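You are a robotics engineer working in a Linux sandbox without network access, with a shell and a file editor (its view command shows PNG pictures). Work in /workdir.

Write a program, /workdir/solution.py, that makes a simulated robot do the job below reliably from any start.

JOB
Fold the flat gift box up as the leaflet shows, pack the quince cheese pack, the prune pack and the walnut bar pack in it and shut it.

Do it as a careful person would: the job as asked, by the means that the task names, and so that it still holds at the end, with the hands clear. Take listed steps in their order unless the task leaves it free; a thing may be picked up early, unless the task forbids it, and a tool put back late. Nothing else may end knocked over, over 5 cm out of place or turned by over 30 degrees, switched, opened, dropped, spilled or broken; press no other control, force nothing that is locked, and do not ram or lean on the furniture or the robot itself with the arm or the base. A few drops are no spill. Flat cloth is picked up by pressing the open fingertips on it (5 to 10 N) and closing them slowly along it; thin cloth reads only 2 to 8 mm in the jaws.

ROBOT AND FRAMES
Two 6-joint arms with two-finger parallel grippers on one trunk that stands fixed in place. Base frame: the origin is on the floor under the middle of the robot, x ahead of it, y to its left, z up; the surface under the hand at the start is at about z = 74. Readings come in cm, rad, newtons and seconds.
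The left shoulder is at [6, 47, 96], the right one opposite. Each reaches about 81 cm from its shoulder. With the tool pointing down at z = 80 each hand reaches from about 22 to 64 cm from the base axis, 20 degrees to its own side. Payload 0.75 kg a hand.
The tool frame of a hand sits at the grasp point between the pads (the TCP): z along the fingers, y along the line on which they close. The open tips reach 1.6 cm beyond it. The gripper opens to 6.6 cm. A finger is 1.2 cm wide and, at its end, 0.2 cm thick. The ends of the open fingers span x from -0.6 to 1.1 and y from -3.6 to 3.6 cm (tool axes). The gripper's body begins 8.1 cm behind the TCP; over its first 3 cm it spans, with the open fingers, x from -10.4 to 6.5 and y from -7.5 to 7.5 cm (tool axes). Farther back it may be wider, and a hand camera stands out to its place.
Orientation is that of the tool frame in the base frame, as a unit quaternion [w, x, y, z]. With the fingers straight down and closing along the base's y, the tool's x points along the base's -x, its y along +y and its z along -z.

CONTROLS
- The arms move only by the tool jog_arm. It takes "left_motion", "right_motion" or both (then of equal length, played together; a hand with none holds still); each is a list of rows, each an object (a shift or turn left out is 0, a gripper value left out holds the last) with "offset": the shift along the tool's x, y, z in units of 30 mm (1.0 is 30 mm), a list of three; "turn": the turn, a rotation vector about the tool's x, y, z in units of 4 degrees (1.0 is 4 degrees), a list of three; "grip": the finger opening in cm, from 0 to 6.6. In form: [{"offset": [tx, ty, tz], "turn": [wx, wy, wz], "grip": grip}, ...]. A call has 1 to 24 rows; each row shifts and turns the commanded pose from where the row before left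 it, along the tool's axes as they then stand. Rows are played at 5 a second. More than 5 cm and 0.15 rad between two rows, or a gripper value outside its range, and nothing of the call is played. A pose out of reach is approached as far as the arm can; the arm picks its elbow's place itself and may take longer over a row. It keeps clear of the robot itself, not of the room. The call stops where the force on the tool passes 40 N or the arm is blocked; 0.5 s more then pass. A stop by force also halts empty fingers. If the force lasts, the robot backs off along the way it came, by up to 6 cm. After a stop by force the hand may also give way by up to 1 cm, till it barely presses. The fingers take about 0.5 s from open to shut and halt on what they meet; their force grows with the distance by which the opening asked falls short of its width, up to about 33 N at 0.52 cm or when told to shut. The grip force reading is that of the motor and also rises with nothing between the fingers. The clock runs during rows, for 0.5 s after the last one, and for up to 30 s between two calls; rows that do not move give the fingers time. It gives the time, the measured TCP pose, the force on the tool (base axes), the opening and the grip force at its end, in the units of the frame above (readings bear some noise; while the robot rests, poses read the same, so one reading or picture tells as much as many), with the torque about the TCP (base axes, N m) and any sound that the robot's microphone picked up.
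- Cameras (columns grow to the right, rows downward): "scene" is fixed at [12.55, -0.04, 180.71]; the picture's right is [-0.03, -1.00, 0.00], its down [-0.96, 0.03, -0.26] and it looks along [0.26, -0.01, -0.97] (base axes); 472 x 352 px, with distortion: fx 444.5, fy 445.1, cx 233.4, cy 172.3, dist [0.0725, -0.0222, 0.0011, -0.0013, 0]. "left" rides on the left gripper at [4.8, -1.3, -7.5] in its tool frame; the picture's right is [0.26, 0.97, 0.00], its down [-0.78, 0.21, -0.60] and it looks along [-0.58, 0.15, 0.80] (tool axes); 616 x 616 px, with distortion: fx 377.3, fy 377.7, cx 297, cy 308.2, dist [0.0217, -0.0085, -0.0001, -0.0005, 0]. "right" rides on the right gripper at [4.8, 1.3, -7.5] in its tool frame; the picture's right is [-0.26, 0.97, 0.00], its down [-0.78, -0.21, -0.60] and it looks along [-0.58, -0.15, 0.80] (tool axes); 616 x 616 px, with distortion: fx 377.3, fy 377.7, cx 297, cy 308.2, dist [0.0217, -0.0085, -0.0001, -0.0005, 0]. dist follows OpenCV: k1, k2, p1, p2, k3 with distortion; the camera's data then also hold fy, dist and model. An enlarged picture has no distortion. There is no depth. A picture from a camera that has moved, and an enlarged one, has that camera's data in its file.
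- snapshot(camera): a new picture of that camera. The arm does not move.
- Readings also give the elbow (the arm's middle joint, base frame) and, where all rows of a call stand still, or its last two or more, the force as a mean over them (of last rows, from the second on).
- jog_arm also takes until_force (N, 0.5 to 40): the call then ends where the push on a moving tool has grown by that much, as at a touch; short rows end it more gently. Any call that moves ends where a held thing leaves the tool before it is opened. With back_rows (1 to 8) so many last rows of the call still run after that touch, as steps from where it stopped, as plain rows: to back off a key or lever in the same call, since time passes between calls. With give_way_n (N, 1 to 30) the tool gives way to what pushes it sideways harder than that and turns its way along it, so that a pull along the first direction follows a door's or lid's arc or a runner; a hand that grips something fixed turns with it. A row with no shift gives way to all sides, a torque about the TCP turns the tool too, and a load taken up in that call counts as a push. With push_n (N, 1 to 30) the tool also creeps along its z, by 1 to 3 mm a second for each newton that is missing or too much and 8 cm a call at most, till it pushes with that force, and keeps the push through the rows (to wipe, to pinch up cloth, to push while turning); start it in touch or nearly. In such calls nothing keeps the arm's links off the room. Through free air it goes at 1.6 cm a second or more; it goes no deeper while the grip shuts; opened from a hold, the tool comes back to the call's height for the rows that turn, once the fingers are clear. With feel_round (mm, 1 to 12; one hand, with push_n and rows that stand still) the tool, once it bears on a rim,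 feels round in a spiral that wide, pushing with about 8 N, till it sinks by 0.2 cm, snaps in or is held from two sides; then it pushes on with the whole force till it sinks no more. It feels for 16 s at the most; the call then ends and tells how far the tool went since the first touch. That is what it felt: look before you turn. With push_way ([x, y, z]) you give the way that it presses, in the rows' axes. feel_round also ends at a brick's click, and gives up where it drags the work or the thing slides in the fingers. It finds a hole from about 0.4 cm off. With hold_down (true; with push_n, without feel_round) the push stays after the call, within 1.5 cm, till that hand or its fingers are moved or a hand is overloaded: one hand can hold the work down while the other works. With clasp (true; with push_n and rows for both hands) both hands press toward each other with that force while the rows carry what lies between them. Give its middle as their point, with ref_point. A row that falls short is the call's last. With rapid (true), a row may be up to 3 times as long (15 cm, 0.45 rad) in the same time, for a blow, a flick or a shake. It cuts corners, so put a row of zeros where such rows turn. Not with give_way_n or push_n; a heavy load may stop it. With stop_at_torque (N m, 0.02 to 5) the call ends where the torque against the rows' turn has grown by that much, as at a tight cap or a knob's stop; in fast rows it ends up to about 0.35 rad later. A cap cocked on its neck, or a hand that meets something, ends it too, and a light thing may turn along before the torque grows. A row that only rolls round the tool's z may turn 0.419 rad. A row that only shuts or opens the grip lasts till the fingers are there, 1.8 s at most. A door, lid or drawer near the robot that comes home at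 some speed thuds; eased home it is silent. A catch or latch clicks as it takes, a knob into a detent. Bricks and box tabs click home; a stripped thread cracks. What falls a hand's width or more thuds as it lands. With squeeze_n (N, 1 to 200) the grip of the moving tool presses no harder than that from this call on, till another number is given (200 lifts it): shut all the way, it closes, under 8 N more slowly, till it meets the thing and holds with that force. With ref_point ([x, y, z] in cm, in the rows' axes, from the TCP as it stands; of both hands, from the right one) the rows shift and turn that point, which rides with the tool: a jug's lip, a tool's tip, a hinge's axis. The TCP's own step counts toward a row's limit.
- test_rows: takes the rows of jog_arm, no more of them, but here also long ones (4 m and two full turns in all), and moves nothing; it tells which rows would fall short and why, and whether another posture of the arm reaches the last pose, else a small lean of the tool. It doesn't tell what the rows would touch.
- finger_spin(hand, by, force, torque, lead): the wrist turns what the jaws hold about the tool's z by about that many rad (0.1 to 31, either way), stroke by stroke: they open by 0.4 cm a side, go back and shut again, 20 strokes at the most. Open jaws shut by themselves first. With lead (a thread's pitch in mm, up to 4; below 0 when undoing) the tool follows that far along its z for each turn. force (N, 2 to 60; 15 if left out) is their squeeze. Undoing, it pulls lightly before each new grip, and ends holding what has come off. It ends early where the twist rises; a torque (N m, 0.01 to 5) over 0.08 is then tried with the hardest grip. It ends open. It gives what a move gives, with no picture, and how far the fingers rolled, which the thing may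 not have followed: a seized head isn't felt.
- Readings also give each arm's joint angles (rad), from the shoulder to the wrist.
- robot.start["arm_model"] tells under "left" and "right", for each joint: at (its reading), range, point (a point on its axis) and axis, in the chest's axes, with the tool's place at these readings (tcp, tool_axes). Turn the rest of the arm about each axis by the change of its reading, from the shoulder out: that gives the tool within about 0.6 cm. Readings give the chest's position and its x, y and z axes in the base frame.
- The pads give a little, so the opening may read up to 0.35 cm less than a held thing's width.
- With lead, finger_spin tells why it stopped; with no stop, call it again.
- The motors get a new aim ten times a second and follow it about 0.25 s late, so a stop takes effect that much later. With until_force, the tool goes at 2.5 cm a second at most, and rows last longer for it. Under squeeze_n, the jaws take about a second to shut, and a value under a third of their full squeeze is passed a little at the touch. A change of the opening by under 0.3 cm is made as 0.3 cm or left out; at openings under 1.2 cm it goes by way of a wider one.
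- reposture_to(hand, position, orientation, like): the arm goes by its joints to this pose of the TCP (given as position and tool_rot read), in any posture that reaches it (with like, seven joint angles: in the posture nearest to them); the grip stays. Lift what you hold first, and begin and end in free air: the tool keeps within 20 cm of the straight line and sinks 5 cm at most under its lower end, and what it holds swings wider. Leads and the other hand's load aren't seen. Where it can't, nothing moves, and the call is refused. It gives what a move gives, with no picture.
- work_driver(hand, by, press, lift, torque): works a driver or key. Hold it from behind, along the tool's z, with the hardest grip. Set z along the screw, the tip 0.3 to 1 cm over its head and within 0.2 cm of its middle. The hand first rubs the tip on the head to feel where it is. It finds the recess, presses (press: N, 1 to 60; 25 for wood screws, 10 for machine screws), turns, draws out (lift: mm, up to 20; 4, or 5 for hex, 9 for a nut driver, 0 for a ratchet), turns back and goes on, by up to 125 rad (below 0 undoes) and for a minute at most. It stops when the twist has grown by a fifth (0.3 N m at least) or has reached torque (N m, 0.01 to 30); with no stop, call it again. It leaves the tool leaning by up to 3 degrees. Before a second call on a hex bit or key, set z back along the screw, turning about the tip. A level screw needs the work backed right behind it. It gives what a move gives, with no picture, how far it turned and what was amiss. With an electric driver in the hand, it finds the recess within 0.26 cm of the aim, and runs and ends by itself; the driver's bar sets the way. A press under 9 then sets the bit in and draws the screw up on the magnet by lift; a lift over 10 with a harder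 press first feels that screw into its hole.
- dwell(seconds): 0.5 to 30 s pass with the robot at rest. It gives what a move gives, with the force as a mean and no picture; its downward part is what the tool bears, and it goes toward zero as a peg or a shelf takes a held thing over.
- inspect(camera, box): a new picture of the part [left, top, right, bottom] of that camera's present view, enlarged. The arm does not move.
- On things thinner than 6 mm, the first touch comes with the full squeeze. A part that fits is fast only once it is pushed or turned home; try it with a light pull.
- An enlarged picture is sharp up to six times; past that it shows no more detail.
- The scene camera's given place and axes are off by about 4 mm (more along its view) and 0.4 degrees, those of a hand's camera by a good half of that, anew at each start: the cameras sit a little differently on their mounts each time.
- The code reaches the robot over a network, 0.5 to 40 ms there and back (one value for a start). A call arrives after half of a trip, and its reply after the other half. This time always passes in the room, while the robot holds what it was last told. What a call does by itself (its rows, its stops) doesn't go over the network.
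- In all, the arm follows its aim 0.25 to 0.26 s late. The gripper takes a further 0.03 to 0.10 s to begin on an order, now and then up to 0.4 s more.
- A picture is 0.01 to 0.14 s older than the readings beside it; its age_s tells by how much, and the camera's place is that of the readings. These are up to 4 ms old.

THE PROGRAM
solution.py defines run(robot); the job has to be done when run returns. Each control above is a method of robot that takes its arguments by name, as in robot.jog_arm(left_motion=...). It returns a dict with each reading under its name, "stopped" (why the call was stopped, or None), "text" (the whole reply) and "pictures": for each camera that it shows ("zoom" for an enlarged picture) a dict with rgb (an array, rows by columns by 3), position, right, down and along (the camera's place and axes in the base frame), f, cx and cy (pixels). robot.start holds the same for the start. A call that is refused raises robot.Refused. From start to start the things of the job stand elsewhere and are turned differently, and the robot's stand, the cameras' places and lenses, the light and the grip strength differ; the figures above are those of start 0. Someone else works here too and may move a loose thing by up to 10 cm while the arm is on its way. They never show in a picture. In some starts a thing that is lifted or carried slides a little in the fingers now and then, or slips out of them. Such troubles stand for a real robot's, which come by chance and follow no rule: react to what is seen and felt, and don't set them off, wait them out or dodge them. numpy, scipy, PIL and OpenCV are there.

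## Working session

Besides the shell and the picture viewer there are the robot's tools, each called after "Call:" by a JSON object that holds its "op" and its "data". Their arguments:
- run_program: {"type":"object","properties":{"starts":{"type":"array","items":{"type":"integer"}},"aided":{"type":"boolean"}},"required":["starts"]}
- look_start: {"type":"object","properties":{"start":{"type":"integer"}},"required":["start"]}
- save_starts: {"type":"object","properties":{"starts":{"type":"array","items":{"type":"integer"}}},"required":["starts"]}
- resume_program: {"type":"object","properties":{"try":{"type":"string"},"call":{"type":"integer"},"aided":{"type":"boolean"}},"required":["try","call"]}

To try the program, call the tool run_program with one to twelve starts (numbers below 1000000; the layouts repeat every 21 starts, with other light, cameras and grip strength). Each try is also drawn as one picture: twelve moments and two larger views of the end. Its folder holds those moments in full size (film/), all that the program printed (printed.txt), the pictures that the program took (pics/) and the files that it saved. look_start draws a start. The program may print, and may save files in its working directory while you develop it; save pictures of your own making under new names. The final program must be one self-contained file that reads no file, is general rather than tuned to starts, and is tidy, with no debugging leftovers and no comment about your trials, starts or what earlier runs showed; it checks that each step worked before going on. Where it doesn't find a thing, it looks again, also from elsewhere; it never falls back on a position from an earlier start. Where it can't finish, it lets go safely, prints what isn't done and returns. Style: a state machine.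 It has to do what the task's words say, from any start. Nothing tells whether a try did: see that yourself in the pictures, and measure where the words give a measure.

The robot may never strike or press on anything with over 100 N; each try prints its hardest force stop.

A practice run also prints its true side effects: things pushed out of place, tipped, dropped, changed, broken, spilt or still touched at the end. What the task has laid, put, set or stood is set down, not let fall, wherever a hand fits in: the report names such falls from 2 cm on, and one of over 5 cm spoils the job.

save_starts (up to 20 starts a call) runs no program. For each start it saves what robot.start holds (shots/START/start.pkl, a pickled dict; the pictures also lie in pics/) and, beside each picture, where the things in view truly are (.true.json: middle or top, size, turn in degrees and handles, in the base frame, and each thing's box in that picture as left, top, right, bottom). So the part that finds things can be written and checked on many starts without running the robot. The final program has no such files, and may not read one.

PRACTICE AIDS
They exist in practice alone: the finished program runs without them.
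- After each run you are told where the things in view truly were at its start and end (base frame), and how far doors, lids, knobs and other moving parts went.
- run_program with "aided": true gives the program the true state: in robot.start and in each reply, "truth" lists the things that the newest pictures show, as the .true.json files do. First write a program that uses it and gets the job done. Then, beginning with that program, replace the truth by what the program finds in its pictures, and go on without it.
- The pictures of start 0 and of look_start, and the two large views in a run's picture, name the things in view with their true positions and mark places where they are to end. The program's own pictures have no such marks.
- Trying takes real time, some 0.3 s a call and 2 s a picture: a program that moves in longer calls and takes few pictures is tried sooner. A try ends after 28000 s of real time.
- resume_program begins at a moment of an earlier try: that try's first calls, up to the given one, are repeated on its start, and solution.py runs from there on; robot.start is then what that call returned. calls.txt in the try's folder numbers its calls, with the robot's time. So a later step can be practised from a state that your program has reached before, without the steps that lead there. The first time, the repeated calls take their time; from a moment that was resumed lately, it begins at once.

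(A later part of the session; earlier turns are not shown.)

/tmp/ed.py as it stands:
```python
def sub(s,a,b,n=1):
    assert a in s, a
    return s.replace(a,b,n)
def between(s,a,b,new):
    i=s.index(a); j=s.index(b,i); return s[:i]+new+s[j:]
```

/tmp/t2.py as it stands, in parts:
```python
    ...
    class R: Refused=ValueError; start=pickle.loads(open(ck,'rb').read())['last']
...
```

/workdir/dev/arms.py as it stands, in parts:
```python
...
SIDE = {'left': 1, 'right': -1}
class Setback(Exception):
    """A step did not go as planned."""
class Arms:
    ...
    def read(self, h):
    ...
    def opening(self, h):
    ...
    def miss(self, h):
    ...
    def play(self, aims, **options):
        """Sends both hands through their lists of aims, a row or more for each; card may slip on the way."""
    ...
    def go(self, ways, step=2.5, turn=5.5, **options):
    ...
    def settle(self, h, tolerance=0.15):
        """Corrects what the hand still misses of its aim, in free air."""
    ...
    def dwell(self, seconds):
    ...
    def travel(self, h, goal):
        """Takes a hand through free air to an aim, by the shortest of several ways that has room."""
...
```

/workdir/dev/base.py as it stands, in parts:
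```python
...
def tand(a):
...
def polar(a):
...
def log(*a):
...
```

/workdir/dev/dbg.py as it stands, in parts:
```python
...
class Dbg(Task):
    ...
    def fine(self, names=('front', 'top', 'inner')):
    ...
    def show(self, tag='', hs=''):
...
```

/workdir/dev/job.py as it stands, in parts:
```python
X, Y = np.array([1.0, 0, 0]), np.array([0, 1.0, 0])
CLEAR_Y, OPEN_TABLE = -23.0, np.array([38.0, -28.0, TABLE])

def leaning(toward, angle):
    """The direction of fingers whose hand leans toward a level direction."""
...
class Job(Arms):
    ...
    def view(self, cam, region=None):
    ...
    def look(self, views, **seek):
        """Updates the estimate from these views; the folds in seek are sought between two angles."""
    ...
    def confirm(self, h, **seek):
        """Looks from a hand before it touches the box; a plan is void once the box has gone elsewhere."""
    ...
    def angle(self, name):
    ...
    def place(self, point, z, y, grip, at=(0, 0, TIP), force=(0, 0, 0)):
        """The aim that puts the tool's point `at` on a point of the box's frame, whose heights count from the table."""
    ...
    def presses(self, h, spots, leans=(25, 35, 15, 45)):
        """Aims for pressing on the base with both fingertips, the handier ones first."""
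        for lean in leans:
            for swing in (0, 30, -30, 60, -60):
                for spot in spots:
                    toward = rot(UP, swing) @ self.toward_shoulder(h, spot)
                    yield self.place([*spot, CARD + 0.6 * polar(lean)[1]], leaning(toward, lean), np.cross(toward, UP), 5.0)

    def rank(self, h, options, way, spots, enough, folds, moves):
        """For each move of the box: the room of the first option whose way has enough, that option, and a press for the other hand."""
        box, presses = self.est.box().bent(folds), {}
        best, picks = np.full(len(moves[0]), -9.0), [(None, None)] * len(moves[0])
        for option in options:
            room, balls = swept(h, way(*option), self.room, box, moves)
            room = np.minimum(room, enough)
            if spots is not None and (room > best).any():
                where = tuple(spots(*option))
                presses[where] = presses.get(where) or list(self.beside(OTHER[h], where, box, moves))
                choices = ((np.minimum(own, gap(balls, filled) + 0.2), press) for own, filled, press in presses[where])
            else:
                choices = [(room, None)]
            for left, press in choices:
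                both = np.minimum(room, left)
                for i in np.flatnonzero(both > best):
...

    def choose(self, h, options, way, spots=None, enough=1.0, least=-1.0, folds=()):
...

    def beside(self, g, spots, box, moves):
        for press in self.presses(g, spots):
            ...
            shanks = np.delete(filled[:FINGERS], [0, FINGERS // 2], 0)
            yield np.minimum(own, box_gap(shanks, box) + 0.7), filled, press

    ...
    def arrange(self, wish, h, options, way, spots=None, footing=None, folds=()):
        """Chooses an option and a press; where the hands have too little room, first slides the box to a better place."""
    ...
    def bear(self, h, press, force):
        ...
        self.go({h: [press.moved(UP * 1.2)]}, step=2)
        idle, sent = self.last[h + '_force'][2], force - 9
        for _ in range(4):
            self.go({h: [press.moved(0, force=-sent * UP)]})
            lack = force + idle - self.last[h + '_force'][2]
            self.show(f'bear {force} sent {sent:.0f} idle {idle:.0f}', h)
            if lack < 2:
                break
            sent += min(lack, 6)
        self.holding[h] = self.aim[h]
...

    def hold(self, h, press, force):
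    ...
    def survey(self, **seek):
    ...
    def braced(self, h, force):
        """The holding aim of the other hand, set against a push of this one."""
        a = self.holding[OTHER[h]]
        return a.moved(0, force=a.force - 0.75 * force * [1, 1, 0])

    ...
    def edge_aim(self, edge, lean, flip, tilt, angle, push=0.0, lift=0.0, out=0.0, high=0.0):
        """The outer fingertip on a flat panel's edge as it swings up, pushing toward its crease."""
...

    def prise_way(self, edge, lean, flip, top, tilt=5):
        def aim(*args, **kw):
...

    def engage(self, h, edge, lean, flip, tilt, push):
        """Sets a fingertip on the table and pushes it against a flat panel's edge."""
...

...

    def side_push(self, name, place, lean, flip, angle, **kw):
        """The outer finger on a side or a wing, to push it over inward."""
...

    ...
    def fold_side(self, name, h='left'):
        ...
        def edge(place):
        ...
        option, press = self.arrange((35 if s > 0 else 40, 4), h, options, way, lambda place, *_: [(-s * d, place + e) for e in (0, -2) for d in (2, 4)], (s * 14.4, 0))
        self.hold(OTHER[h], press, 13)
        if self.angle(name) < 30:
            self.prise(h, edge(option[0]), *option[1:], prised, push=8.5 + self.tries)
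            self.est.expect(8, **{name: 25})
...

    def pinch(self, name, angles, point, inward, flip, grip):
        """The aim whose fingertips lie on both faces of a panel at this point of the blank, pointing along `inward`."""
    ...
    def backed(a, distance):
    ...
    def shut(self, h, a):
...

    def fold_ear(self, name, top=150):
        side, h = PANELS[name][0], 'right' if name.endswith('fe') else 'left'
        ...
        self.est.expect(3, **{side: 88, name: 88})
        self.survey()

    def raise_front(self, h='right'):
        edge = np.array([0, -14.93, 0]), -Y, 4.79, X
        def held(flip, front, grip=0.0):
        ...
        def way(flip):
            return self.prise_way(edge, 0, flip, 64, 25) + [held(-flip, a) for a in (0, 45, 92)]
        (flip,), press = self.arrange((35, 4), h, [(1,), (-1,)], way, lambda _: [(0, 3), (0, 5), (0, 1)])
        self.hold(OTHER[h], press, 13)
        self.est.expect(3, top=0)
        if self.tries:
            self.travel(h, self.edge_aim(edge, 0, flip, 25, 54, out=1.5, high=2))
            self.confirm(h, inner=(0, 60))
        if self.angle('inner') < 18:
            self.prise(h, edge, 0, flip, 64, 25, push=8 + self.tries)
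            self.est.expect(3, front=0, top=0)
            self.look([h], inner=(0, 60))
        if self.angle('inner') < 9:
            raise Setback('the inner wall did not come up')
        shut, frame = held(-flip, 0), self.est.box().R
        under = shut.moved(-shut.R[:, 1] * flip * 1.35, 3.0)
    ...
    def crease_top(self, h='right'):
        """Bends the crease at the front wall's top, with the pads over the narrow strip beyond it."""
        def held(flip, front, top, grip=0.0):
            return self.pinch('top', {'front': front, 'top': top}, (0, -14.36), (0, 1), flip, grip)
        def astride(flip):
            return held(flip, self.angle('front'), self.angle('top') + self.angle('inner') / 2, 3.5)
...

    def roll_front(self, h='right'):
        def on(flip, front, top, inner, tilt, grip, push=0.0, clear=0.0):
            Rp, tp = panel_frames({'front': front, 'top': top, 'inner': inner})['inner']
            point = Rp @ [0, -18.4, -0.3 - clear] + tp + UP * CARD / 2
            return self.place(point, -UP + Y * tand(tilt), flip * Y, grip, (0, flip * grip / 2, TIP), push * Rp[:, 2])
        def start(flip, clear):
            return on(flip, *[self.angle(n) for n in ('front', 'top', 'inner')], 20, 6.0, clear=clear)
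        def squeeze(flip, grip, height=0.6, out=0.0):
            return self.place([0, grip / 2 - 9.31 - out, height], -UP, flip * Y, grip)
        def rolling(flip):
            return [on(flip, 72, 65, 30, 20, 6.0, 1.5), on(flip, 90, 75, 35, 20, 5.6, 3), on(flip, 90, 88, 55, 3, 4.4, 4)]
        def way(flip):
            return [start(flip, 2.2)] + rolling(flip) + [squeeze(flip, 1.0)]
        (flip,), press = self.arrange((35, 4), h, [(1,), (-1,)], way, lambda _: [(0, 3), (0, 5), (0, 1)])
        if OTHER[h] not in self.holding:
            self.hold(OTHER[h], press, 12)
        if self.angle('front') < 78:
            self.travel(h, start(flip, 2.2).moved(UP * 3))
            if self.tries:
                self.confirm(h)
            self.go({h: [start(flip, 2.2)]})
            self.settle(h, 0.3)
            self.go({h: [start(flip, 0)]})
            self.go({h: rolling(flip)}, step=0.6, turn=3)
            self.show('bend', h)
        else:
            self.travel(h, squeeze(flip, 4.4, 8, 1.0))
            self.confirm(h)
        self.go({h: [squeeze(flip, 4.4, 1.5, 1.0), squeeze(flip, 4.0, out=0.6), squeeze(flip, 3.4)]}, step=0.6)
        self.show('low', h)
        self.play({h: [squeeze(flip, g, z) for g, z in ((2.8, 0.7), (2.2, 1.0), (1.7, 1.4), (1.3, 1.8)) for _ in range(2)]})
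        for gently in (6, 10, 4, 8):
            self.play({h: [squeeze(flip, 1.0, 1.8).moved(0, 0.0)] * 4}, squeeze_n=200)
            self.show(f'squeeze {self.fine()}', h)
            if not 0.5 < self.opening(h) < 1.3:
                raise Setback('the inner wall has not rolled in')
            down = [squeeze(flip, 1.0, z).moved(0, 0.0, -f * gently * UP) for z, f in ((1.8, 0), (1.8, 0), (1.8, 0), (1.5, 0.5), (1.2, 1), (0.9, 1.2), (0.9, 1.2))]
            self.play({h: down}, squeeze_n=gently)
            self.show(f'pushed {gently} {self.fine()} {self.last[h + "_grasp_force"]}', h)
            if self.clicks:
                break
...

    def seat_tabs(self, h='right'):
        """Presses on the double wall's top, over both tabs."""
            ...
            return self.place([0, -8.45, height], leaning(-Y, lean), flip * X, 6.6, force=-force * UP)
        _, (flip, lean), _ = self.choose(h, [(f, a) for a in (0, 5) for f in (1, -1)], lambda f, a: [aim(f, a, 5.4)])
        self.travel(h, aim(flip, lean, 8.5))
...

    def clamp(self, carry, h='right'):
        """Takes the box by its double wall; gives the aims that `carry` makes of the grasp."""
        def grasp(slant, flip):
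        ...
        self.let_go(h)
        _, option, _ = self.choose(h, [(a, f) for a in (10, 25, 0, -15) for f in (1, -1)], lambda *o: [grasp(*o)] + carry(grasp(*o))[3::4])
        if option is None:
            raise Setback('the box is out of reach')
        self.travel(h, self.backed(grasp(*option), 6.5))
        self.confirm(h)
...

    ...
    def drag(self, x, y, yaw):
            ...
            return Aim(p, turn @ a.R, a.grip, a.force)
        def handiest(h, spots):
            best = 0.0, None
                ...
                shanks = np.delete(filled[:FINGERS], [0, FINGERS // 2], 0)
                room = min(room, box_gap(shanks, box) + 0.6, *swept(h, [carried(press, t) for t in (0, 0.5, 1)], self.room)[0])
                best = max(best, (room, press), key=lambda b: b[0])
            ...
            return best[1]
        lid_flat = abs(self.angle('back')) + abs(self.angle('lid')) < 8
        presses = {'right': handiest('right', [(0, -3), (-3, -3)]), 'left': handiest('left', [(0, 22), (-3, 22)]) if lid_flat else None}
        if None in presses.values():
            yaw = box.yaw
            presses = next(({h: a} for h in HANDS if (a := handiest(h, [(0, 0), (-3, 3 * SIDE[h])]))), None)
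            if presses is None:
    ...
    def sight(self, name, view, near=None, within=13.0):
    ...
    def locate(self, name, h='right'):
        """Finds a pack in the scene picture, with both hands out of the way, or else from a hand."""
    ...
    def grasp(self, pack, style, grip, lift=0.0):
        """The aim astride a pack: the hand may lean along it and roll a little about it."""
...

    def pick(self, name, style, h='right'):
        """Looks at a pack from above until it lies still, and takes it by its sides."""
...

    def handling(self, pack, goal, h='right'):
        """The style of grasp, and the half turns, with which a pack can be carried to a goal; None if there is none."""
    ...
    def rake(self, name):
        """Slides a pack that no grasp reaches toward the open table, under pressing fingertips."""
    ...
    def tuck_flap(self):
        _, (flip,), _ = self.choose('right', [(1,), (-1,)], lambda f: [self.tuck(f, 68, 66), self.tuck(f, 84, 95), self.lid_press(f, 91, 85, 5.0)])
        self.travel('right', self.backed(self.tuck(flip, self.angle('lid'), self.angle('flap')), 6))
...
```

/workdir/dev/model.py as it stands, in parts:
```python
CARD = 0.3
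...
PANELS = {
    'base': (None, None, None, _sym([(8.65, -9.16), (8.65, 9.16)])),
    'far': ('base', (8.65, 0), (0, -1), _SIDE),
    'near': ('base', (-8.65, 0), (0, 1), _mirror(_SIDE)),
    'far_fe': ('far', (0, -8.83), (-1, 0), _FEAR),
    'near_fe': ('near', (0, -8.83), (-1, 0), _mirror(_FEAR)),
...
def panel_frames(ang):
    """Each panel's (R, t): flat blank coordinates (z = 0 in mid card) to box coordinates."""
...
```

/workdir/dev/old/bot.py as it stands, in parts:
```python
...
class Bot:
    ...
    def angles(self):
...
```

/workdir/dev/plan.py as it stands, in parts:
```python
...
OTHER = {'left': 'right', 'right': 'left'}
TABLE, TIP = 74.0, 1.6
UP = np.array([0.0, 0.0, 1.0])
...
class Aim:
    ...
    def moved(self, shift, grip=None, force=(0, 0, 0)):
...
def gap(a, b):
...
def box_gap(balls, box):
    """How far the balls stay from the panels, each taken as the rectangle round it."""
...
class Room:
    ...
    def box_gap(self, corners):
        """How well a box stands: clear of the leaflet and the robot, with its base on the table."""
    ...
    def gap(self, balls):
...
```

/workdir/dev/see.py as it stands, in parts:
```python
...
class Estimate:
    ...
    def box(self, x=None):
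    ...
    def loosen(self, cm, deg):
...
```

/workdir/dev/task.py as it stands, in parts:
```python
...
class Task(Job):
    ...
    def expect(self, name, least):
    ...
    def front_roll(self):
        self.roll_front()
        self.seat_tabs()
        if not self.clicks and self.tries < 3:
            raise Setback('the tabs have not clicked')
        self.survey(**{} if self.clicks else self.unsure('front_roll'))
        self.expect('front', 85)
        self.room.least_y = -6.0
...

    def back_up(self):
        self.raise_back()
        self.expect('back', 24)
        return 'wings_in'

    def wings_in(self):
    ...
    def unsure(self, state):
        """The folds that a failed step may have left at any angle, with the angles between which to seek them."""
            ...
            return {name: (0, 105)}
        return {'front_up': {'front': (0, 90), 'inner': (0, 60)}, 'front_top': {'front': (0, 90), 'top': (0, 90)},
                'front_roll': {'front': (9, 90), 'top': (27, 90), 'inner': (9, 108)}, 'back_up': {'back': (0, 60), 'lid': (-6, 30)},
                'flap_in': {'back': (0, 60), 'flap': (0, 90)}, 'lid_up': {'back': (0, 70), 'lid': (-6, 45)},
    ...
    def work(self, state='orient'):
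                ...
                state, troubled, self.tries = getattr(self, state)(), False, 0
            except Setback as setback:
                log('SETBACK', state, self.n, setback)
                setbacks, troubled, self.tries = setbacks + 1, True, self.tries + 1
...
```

```bash
cd /workdir/dev; python3 - <<'E'
exec(open('/tmp/ed.py').read())
s=open('job.py').read()
# presses
s=sub(s,'''                    yield self.place([*spot, CARD + 0.6 * polar(lean)[1]], leaning(toward, lean), np.cross(toward, UP), 5.0)''',
'''                    grip = 2.5 if abs(spot[1]) < 9 and self.angle('near_be') > 45 else 5.0
                    yield self.place([*spot, CARD + 0.6 * polar(lean)[1]], leaning(toward, lean), np.cross(toward, UP), grip)''')
s=sub(s,"gap(balls, filled) + 0.2), press)","gap(balls, filled) - 0.3), press)")
s=sub(s,"yield np.minimum(own, box_gap(shanks, box) + 0.7), filled, press","yield np.minimum(own, box_gap(shanks, box) + 0.3), filled, press")
s=sub(s,'''    def beside(self, g''','''    def handiest(self, h, options, way):
        option = self.choose(h, options, way)[1]
        if option is None:
            raise Setback('the box is out of reach')
        return option

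    def beside(self, g''')
s=sub(s,"idle, sent = self.last[h + '_force'][2], force - 9","idle, sent = self.last[h + '_force'][2], (force - 5) / 2")
s=sub(s,"            sent += min(lack, 6)","            sent += min(lack / 2 + 1, 5)")
s=sub(s,"a.force - 0.75 * force * [1, 1, 0])","a.force - 0.45 * force * [1, 1, 0])")
s=between(s,"    def engage(","    def side_push(",'''    def touch_down(self, h, aim):
        """Sets a fingertip on the table outside a flat panel's edge; gives how much higher than thought the table is there."""
        self.travel(h, aim(0, out=0.9, high=6))
        self.confirm(h)
        self.go({h: [aim(0, out=0.9, high=1.5)]})
        self.est.loosen(0.1, 0.3)
        self.look([h])
        self.go({h: [aim(0, out=0.7, high=0.5), aim(0, lift=-5.5, out=0.7)]})
        self.show('down', h)
        return self.miss(h)[2]

    def prise(self, h, edge, lean, flip, top, tilt=8, lift=3.5):
        """Lifts a flat panel by the friction of a fingertip that pushes on its edge."""
        def aim(*args, high=0.0, **kw):
            return self.edge_aim(edge, lean, flip, tilt, *args, high=high + level, **kw)
        def lead(aims):
            self.play({h: aims, g: [self.braced(h, a.force) for a in aims]})
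        g, level, push = OTHER[h], 0.0, 12 + min(self.tries, 2)
        level = self.touch_down(h, aim)
        lead([aim(0, 0, -3, out=0.7), aim(0, 0, -3, out=0.2), aim(0, 3, -3), aim(0, 5, -3)])
        lead([aim(0, 8, -3), aim(0, push, -2)])
        self.show('in', 'both')
        lead([aim(a, np.interp(a, [20, 45], [push, 8]), lift * min(1, a / 22)) for a in top * np.linspace(0, 1, 24) ** 1.5])
        self.show('up', h)
        lag = -self.miss(h) @ self.est.box().R @ (polar(top)[0] * UP - polar(top)[1] * edge[1])
        if lag > 0.9:
            lead(self.between(self.aim[h], [aim(top, 8, lift + min(4, 2.5 * lag))], step=0.5) * 2)
            self.show('more', h)
        self.holding[g] = self.holding[g].moved(0, force=0.6 * self.holding[g].force)
        self.go({h: [aim(top, out=0.3), aim(top - 10, out=1.5)], g: [self.holding[g]]})
        self.est.loosen(0.4, 1.5)

''')
s=sub(s,"def prise_way(self, edge, lean, flip, top, tilt=5):","def prise_way(self, edge, lean, flip, top, tilt=8):")
s=sub(s,'''        self.hold(OTHER[h], press, 13)
        if self.angle(name) < 30:
            self.prise(h, edge(option[0]), *option[1:], prised, push=8.5 + self.tries)''','''        self.hold(OTHER[h], press, 22 if self.angle(name) < 30 else 13)
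        if self.angle(name) < 30:
            self.prise(h, edge(option[0]), *option[1:], prised)''')
s=between(s,"    def fold_ear(","    def raise_front(",'''    def fold_ear(self, name):
        """Turns an ear far in by a pinch, so that it springs back to a right angle; a back ear must end clear of the back wall."""
        side, h, top = PANELS[name][0], *(('right', 150) if name.endswith('fe') else ('left', 157))
        s, e, a = (1 if side == 'far' else -1), SIDE[h], self.angle(name)
        def aim(flip, angle, grip=0.0, lean=90):
            return self.pinch(name, {name: angle, side: lean}, (s * 11.7, e * 13.1), (-s, 0), flip, grip)
        def astride(flip):
            upright, leant = aim(flip, a, 4.0), aim(flip, a, 4.0, self.angle(side))
            return upright.moved(leant.p - upright.p)
        def way(flip):
            return [astride(flip)] + [aim(flip, b) for b in np.linspace(a, top, 6)]
        def spots(_):
            return [(0, 19), (0, 23), (-3, 19)] if h == 'right' else [(0, -14), (0, -17), (-3, -14)]
        (flip,), press = self.arrange((34 if s > 0 else 38, 4), h, [(1,), (-1,)], way, None if 'front' in self.done else spots)
        if press is None:
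            self.clamp(lambda grasp: [grasp])
        else:
            self.hold(OTHER[h], press, 9)
        self.travel(h, self.backed(astride(flip), 4))
        self.confirm(h, **{name: (a - 36, a + 36)} if self.tries else {})
        a, rest = self.angle(name), 0.595 * top
        self.go({h: [self.backed(astride(flip), 4), astride(flip)]}, step=1.5)
        self.settle(h, 0.3)
        self.shut(h, self.aim[h])
        self.show('shut', h)
        self.go({h: [aim(flip, b) for b in np.linspace(a, top, 22)]}, turn=7)
        self.show('ear', h)
        if np.linalg.norm(self.miss(h)) > 1.5:
            raise Setback('the ear has not turned in')
        self.dwell(9)
        self.go({h: [aim(flip, b) for b in np.linspace(top, rest + 2, 9)]}, turn=7)
        loose = aim(flip, rest, 2.0)
        self.go({h: [loose, loose, self.backed(loose, 4)]})
        self.est.loosen(0.5, 1.5)
        self.est.expect(3, **{side: 88, name: rest - 1})
        self.survey()

    def top_pinch(self, flip, front, top, grip=0.0):
        return self.pinch('top', {'front': front, 'top': top}, (0, -14.36), (0, 1), flip, grip)

''')
s=sub(s,'''            return self.prise_way(edge, 0, flip, 64, 25) + [held(-flip, a) for a in (0, 45, 92)]
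        (flip,), press = self.arrange((35, 4), h, [(1,), (-1,)], way, lambda _: [(0, 3), (0, 5), (0, 1)])
        self.hold(OTHER[h], press, 13)
        self.est.expect(3, top=0)
        if self.tries:
            self.travel(h, self.edge_aim(edge, 0, flip, 25, 54, out=1.5, high=2))
            self.confirm(h, inner=(0, 60))
        if self.angle('inner') < 18:
            self.prise(h, edge, 0, flip, 64, 25, push=8 + self.tries)
            self.est.expect(3, front=0, top=0)
            self.look([h], inner=(0, 60))
        if self.angle('inner') < 9:
            raise Setback('the inner wall did not come up')
''','''            later = [self.backed(self.top_pinch(-flip, 47, 12, 3.5), 7), self.top_pinch(-flip, 20, 100)]
            return self.prise_way(edge, 0, flip, 64, 25) + [held(-flip, a) for a in (0, 45, 92)] + later
        (flip,), press = self.arrange((35, 4), h, [(1,), (-1,)], way, lambda _: FRONT_HOLDS)
        self.hold(OTHER[h], press, 21)
        self.est.expect(3, front=0, top=0, inner=0)
        self.prise(h, edge, 0, flip, 64, 25)
        self.est.expect(6, inner=24)
        self.look([h])
''')
s=sub(s,'''        def held(flip, front, top, grip=0.0):
            return self.pinch('top', {'front': front, 'top': top}, (0, -14.36), (0, 1), flip, grip)
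        def astride''','''        held = self.top_pinch
        def astride''')
s=s.replace("lambda _: [(0, 3), (0, 5), (0, 1)]","lambda _: FRONT_HOLDS")
s=sub(s,"CLEAR_Y, OPEN_TABLE","FRONT_HOLDS = [(0, 3), (0, 1), (2, 3), (0, 5)]\nCLEAR_Y, OPEN_TABLE")
s=between(s,"    def roll_front(","    def seat_tabs(",'''    def roll_front(self, h='right'):
        """Rolls the inner wall over with one finger while the other keeps the front wall upright, then squeezes the two and draws it down."""
        top, inner = self.angle('top'), self.angle('inner')
        def on(flip, angles, tilt, push=0.0, clear=0.0):
            Rp, tp = panel_frames(dict(zip(('front', 'top', 'inner'), angles)))['inner']
            point = Rp @ [0, -18.4, -0.3 - clear] + tp + UP * CARD / 2
            grip = (point[1] + 9.5) / polar(tilt)[0] if angles[0] == 90 else 6.0
            return self.place(point, -UP + Y * tand(tilt), flip * Y, grip, (0, flip * grip / 2, TIP), push * Rp[:, 2])
        def start(flip, clear):
            return on(flip, (self.angle('front'), top, inner), 35, clear=clear)
        def squeeze(flip, grip, height=0.6, out=0.0):
            return self.place([0, grip / 2 - 9.31 - out, height], -UP, flip * Y, grip)
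        def rolling(flip):
            return [on(flip, (72, top + 5, inner + 4), 35, 1), on(flip, (90, top + 8, inner + 6), 35, 1.5),
                    on(flip, (90, 78, max(35, inner + 6)), 25, 3), on(flip, (90, 88, max(55, inner + 6)), 3, 3)]
        def way(flip):
            return [start(flip, 2.2)] + rolling(flip) + [squeeze(flip, 1.0)]
        (flip,), press = self.arrange((35, 4), h, [(1,), (-1,)], way, lambda _: FRONT_HOLDS)
        if OTHER[h] not in self.holding:
            self.hold(OTHER[h], press, 12)
        if self.angle('front') < 78:
            self.travel(h, start(flip, 2.2).moved(UP * 3))
            if self.tries:
                self.confirm(h)
            self.go({h: [start(flip, 2.2)]})
            self.settle(h, 0.3)
            self.go({h: [start(flip, 0)] + rolling(flip)[:2]}, step=0.6, turn=3)
            self.show('upright', h)
            self.go({h: rolling(flip)[2:]}, step=0.6, turn=3)
            self.show('bend', h)
            if self.miss(h)[2] > 2:
                raise Setback('the inner wall has caught on the ears')
        else:
            self.travel(h, squeeze(flip, 4.4, 8, 1.0))
            self.confirm(h)
            self.go({h: [squeeze(flip, 4.4, 1.5, 1.0)]}, step=1)
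        self.go({h: [squeeze(flip, 3.4)]}, step=0.6)
        self.show('low', h)
        self.play({h: [squeeze(flip, g, z) for g, z in ((2.8, 0.7), (2.2, 1.1), (1.7, 1.7), (1.3, 2.3)) for _ in range(2)]})
        self.est.expect(4, front=52, top=45, inner=62)
        clicks = self.clicks
        for gently in (8, 11, 6, 14, 9):
            self.play({h: [squeeze(flip, 1.0, 2.3).moved(0, 0.0)] * 4}, squeeze_n=200)
            self.show(f'squeeze {self.fine()}', h)
            if not 0.5 < self.opening(h) < 1.3:
                raise Setback('the inner wall has not rolled in')
            down = [(2.3, 0)] * 3 + [(2.0, 0.5), (1.7, 1), (1.4, 1.2), (1.1, 1.2), (0.9, 1.2), (0.9, 1.2)]
            self.play({h: [squeeze(flip, 1.0, z).moved(0, 0.0, -f * min(gently, 10) * UP) for z, f in down]}, squeeze_n=gently)
            self.show(f'pushed {gently} {self.fine()} {self.last[h + "_grasp_force"]}', h)
            if self.clicks > clicks:
                self.est.expect(2, front=90, far=89, near=89, far_fe=90, near_fe=90, top=80, inner=100)
                break
            self.play({h: [squeeze(flip, 1.0, z).moved(0, 1.5) for z in (0.9, 0.9, 1.6, 2.3)]})
        self.go({h: [squeeze(flip, 1.0, 0.9).moved(0, 3.0)] * 2 + [squeeze(flip, 1.0, 7.5).moved(0, 3.0)]}, squeeze_n=200)
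        self.show(f'rolled {self.fine()}', h)
        self.est.loosen(0.3, 1)
        if self.clicks == clicks:
            raise Setback('the tabs have not clicked')

''')
s=sub(s,"_, (flip, lean), _ = self.choose(h, [(f, a) for a in (0, 5) for f in (1, -1)], lambda f, a: [aim(f, a, 5.4)])","flip, lean = self.handiest(h, [(f, a) for a in (0, 5) for f in (1, -1)], lambda f, a: [aim(f, a, 5.4)])")
s=sub(s,'''        _, option, _ = self.choose(h, [(a, f) for a in (10, 25, 0, -15) for f in (1, -1)], lambda *o: [grasp(*o)] + carry(grasp(*o))[3::4])
        if option is None:
            raise Setback('the box is out of reach')
''','''        option = self.handiest(h, [(a, f) for a in (10, 25, 0, -15) for f in (1, -1)], lambda *o: [grasp(*o)] + carry(grasp(*o))[3::4])
''')
s=sub(s,"_, (flip,), _ = self.choose('right', [(1,), (-1,)], lambda f: [self.tuck","flip, = self.handiest('right', [(1,), (-1,)], lambda f: [self.tuck")
# drag
s=s.replace("def handiest(h, spots):","def press_for(h, spots):").replace("handiest('right', [(0, -3), (-3, -3)])","press_for('right', [(0, -14), (-3, -14)] if front_flat else [(0, -2), (-3, -2)])").replace("handiest('left', [(0, 22)","press_for('left', [(0, 22)").replace("(a := handiest(h, ","(a := press_for(h, ")
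s=sub(s,"box_gap(shanks, box) + 0.6,","box_gap(shanks, box) + 0.3,")
s=sub(s,"        lid_flat = abs(self.angle('back')) + abs(self.angle('lid')) < 8\n","        lid_flat, front_flat = abs(self.angle('back')) + abs(self.angle('lid')) < 8, self.angle('front') < 8\n")
# pick
s=between(s,"    def pick(","    def handling(",'''    def astride(self, pack, style, lift=0.0):
        return self.grasp(pack, style, min(6.6, pack.size[1] + (2.0 if pack.p[2] == TABLE else 1.3)), lift)

    def approach(self, name, style, wary, h='right'):
        """Brings the open hand down over a pack; False if the pack is seen to lie elsewhere by now."""
        known = self.packs[name]
        hover = self.astride(known, style, 9)
        self.travel(h, hover.moved(hover.R[:, 0] * 2))
        pack, share = self.sight(name, self.view(h), known)
        if share <= 0.7:
            self.locate(name)
        if share <= 0.7 or np.linalg.norm(pack.p - known.p) > 2.5:
            return False
        pack.yaw = known.yaw + (pack.yaw - known.yaw + math.pi / 2) % math.pi - math.pi / 2
        self.go({h: [self.astride(pack, style, 3)]})
        self.settle(h, 0.25)
        close, _ = self.sight(name, self.view(h), pack)
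        self.packs[name] = pack
        if wary and (close is None or np.linalg.norm(close.p - pack.p) > 1.0):
            self.go({h: [self.astride(pack, style, 9)]})
            self.locate(name)
            return False
        return True

    def pick(self, name, style, h='right'):
        pack = self.packs[name]
        self.go({h: [self.astride(pack, style)]}, step=1.5)
        self.play({h: [self.grasp(pack, style, 0.0)] * 6}, squeeze_n=15)
        self.show('grasp', h)
        if abs(self.opening(h) - pack.size[1] + 0.1) > 0.45 + abs(style[1]) / 50:
            raise Setback(f'the {name} pack is not between the fingers')
        self.carrying = True
        return self.packs.pop(name)

''')
s=sub(s,'''        for _ in range(4):
            option = self.handling(self.packs[name], goal_of())
            if option is not None:
                break
            self.rake(name)
            self.locate(name)
''','''        for attempt in range(6):
            option = self.handling(self.packs[name], goal_of())
            if option is None:
                self.rake(name)
                self.locate(name)
            elif self.approach(name, option[0], wary=attempt < 3):
                break
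''')
open('job.py','w').write(s)

t=open('task.py').read()
t=sub(t,'''        if not self.clicks and self.tries < 3:
            raise Setback('the tabs have not clicked')
        self.survey(**{} if self.clicks else self.unsure('front_roll'))
''','''        self.survey()
''')
t=sub(t,'''        self.roll_front()
        self.seat_tabs()''','''        if self.angle('top') < 70:
            self.roll_front()
        self.seat_tabs()''')
t=sub(t,'''    def back_up(self):
''','''    def back_up(self):
        if self.tries % 2:
            for name in ('far_be', 'near_be'):
                self.fold_ear(name)
''')
t=sub(t,"{'front_up': {'front': (0, 90), 'inner': (0, 60)}, 'front_top': {'front': (0, 90), 'top': (0, 90)},\n                'front_roll': {'front': (9, 90), 'top': (27, 90), 'inner': (9, 108)},",
"{'front_up': {'front': (0, 90)}, 'front_top': {'front': (0, 90), 'top': (0, 60)}, 'front_roll': {'front': (21, 90)},\n               ")
t=sub(t,"            except Setback as setback:\n                log(","            except (Setback, ArithmeticError, ValueError) as setback:\n                if not isinstance(setback, Setback): log(__import__('traceback').format_exc()[-900:])\n                log(")
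open('task.py','w').write(t)
E
cat /tmp/t2.py; sed -n '/def front_roll/,/def wings_in/p' task.py
```

```text
exec(open('/workdir/dev/off.py').read())
import re,os
src=open('/workdir/dev/job.py').read()
for run,d in ((44,'044_start2'),(44,'044_start0')):
  for ck in sorted(glob.glob(f'/workdir/runs/{d}/ck_*.pkl'),key=lambda f:int(re.findall(r'(\d+)\.pkl',f)[0])):
    st=re.sub(r'\d+\.pkl','',ck.split('ck_')[1])
    if st not in ('sides','ears','front_up','front_top','front_roll','wings_upright'): continue
    RESUME=(st,base64.b64encode(open(ck,'rb').read()))
    class R: Refused=ValueError; start=pickle.loads(open(ck,'rb').read())['last']
    b=Dbg(R)
    try: a,k=grab(b,lambda b:getattr(b,st)())
    except KeyError: continue
    out=''
    for m in (1.2,0.8,0.4):
        def beside(g,spots,box,moves):
            for press in b.presses(g, spots):
                own, filled = swept(g, [press, press.moved(UP * 6)], b.room, box, moves)
                shanks = np.delete(filled[:FINGERS], [0, FINGERS // 2], 0)
                yield np.minimum(own, box_gap(shanks, box) + m), filled, press
        b.beside=beside
        room,opt,press=b.choose(a[1],a[2],a[3],a[4],1.3,folds=k.get('folds',()))
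        bp=b.best_place(a[0],a[1],a[2],a[3],a[4],a[5] if len(a)>5 else None,k.get('folds',()))
        out+=f' | {room:.1f} best {bp[1]:.1f}'
    print(d[-6:],ck.split('ck_')[1][:-4],f1(b.est.x[:3],1),out)
    def front_roll(self):
        if self.angle('top') < 70:
            self.roll_front()
        self.seat_tabs()
        self.survey()
        self.expect('front', 85)
        self.room.least_y = -6.0
        return 'back_up'

    def back_up(self):
        if self.tries % 2:
            for name in ('far_be', 'near_be'):
                self.fold_ear(name)
        self.raise_back()
        self.expect('back', 24)
        return 'wings_in'

    def wings_in(self):
```

```bash
cd /workdir/dev; ls -la; wc -l *.py; cat mk; cat /tmp/t2.py; ls ../runs | tail -20
```

```text
total 188
drwxr-xr-x 3 agent agent  4096 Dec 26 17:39 .
drwxr-xr-x 8 agent agent  4096 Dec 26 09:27 ..
-rw-r--r-- 1 agent agent  9095 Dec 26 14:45 arms.py
-rw-r--r-- 1 agent agent  1852 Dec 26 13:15 base.py
-rw-r--r-- 1 agent agent  5979 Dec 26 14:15 dbg.py
-rw-r--r-- 1 agent agent   166 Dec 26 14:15 e1.py
-rw-r--r-- 1 agent agent  2832 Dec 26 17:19 e2.py
-rw-r--r-- 1 agent agent  4220 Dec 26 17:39 e3.py
-rw-r--r-- 1 agent agent 54276 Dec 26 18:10 job.py
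-rw-r--r-- 1 agent agent  2820 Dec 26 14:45 kin.py
-rwxr-xr-x 1 agent agent   129 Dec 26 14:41 l
-rwxr-xr-x 1 agent agent   789 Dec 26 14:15 mk
-rw-r--r-- 1 agent agent  2260 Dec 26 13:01 model.py
-rw-r--r-- 1 agent agent  3340 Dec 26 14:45 off.py
drwxr-xr-x 2 agent agent  4096 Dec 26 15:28 old
-rw-r--r-- 1 agent agent  6620 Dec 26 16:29 plan.py
-rwxr-xr-x 1 agent agent  1266 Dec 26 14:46 s
-rw-r--r-- 1 agent agent 24103 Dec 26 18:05 see.py
-rw-r--r-- 1 agent agent  8681 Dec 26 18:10 task.py
-rwxr-xr-x 1 agent agent   559 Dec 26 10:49 tt
-rwxr-xr-x 1 agent agent   748 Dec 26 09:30 v
-rw-r--r-- 1 agent agent   531 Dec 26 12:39 x.py
   197 arms.py
    39 base.py
    76 dbg.py
     4 e1.py
    47 e2.py
    61 e3.py
   995 job.py
    45 kin.py
    37 model.py
    71 off.py
   142 plan.py
   402 see.py
   220 task.py
     9 x.py
  2345 total
#!/usr/bin/env python3
import sys,glob,base64,pickle,py_compile,os
os.chdir('/workdir/dev'); a=sys.argv[1:]
src='\n\n'.join(open(f).read() for f in ['base.py','kin.py','model.py','see.py','plan.py','arms.py','job.py','task.py','dbg.py']+[x for x in a if x.endswith('.py')])
rest=[x for x in a if not x.endswith('.py')]
if rest:
    f=sorted(glob.glob(f'/workdir/runs/{rest[0].zfill(3)}*/ck_{rest[1]}.pkl'))[-1]; raw=open(f,'rb').read()
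    src+=f'\nRESUME=({rest[1]!r},{base64.b64encode(raw)!r})\n'; print('resume',f.split('/')[-2],'call',pickle.loads(raw)['n'])
src+='''
_run=run
def run(robot):
    import traceback
    try: _run(robot)
    except Exception: log(traceback.format_exc()[-700:])
'''
open('../solution.py','w').write(src); py_compile.compile('../solution.py',doraise=True)
exec(open('/workdir/dev/off.py').read())
import re,os
src=open('/workdir/dev/job.py').read()
for run,d in ((44,'044_start2'),(44,'044_start0')):
  for ck in sorted(glob.glob(f'/workdir/runs/{d}/ck_*.pkl'),key=lambda f:int(re.findall(r'(\d+)\.pkl',f)[0])):
    st=re.sub(r'\d+\.pkl','',ck.split('ck_')[1])
    if st not in ('sides','ears','front_up','front_top','front_roll','wings_upright'): continue
    RESUME=(st,base64.b64encode(open(ck,'rb').read()))
    class R: Refused=ValueError; start=pickle.loads(open(ck,'rb').read())['last']
    b=Dbg(R)
    try: a,k=grab(b,lambda b:getattr(b,st)())
    except KeyError: continue
    out=''
    for m in (1.2,0.8,0.4):
        def beside(g,spots,box,moves):
            for press in b.presses(g, spots):
                own, filled = swept(g, [press, press.moved(UP * 6)], b.room, box, moves)
                shanks = np.delete(filled[:FINGERS], [0, FINGERS // 2], 0)
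                yield np.minimum(own, box_gap(shanks, box) + m), filled, press
        b.beside=beside
        room,opt,press=b.choose(a[1],a[2],a[3],a[4],1.3,folds=k.get('folds',()))
        bp=b.best_place(a[0],a[1],a[2],a[3],a[4],a[5] if len(a)>5 else None,k.get('folds',()))
        out+=f' | {room:.1f} best {bp[1]:.1f}'
    print(d[-6:],ck.split('ck_')[1][:-4],f1(b.est.x[:3],1),out)
046_start16
046_start18
046_start4
046_start5
046_start6
046_start7
046_start8
046_start9
047_start11
047_start4
047_start7
047_start9
048_start1
048_start10
048_start11
048_start4
048_start6
048_start7
048_start8
048_start9
```

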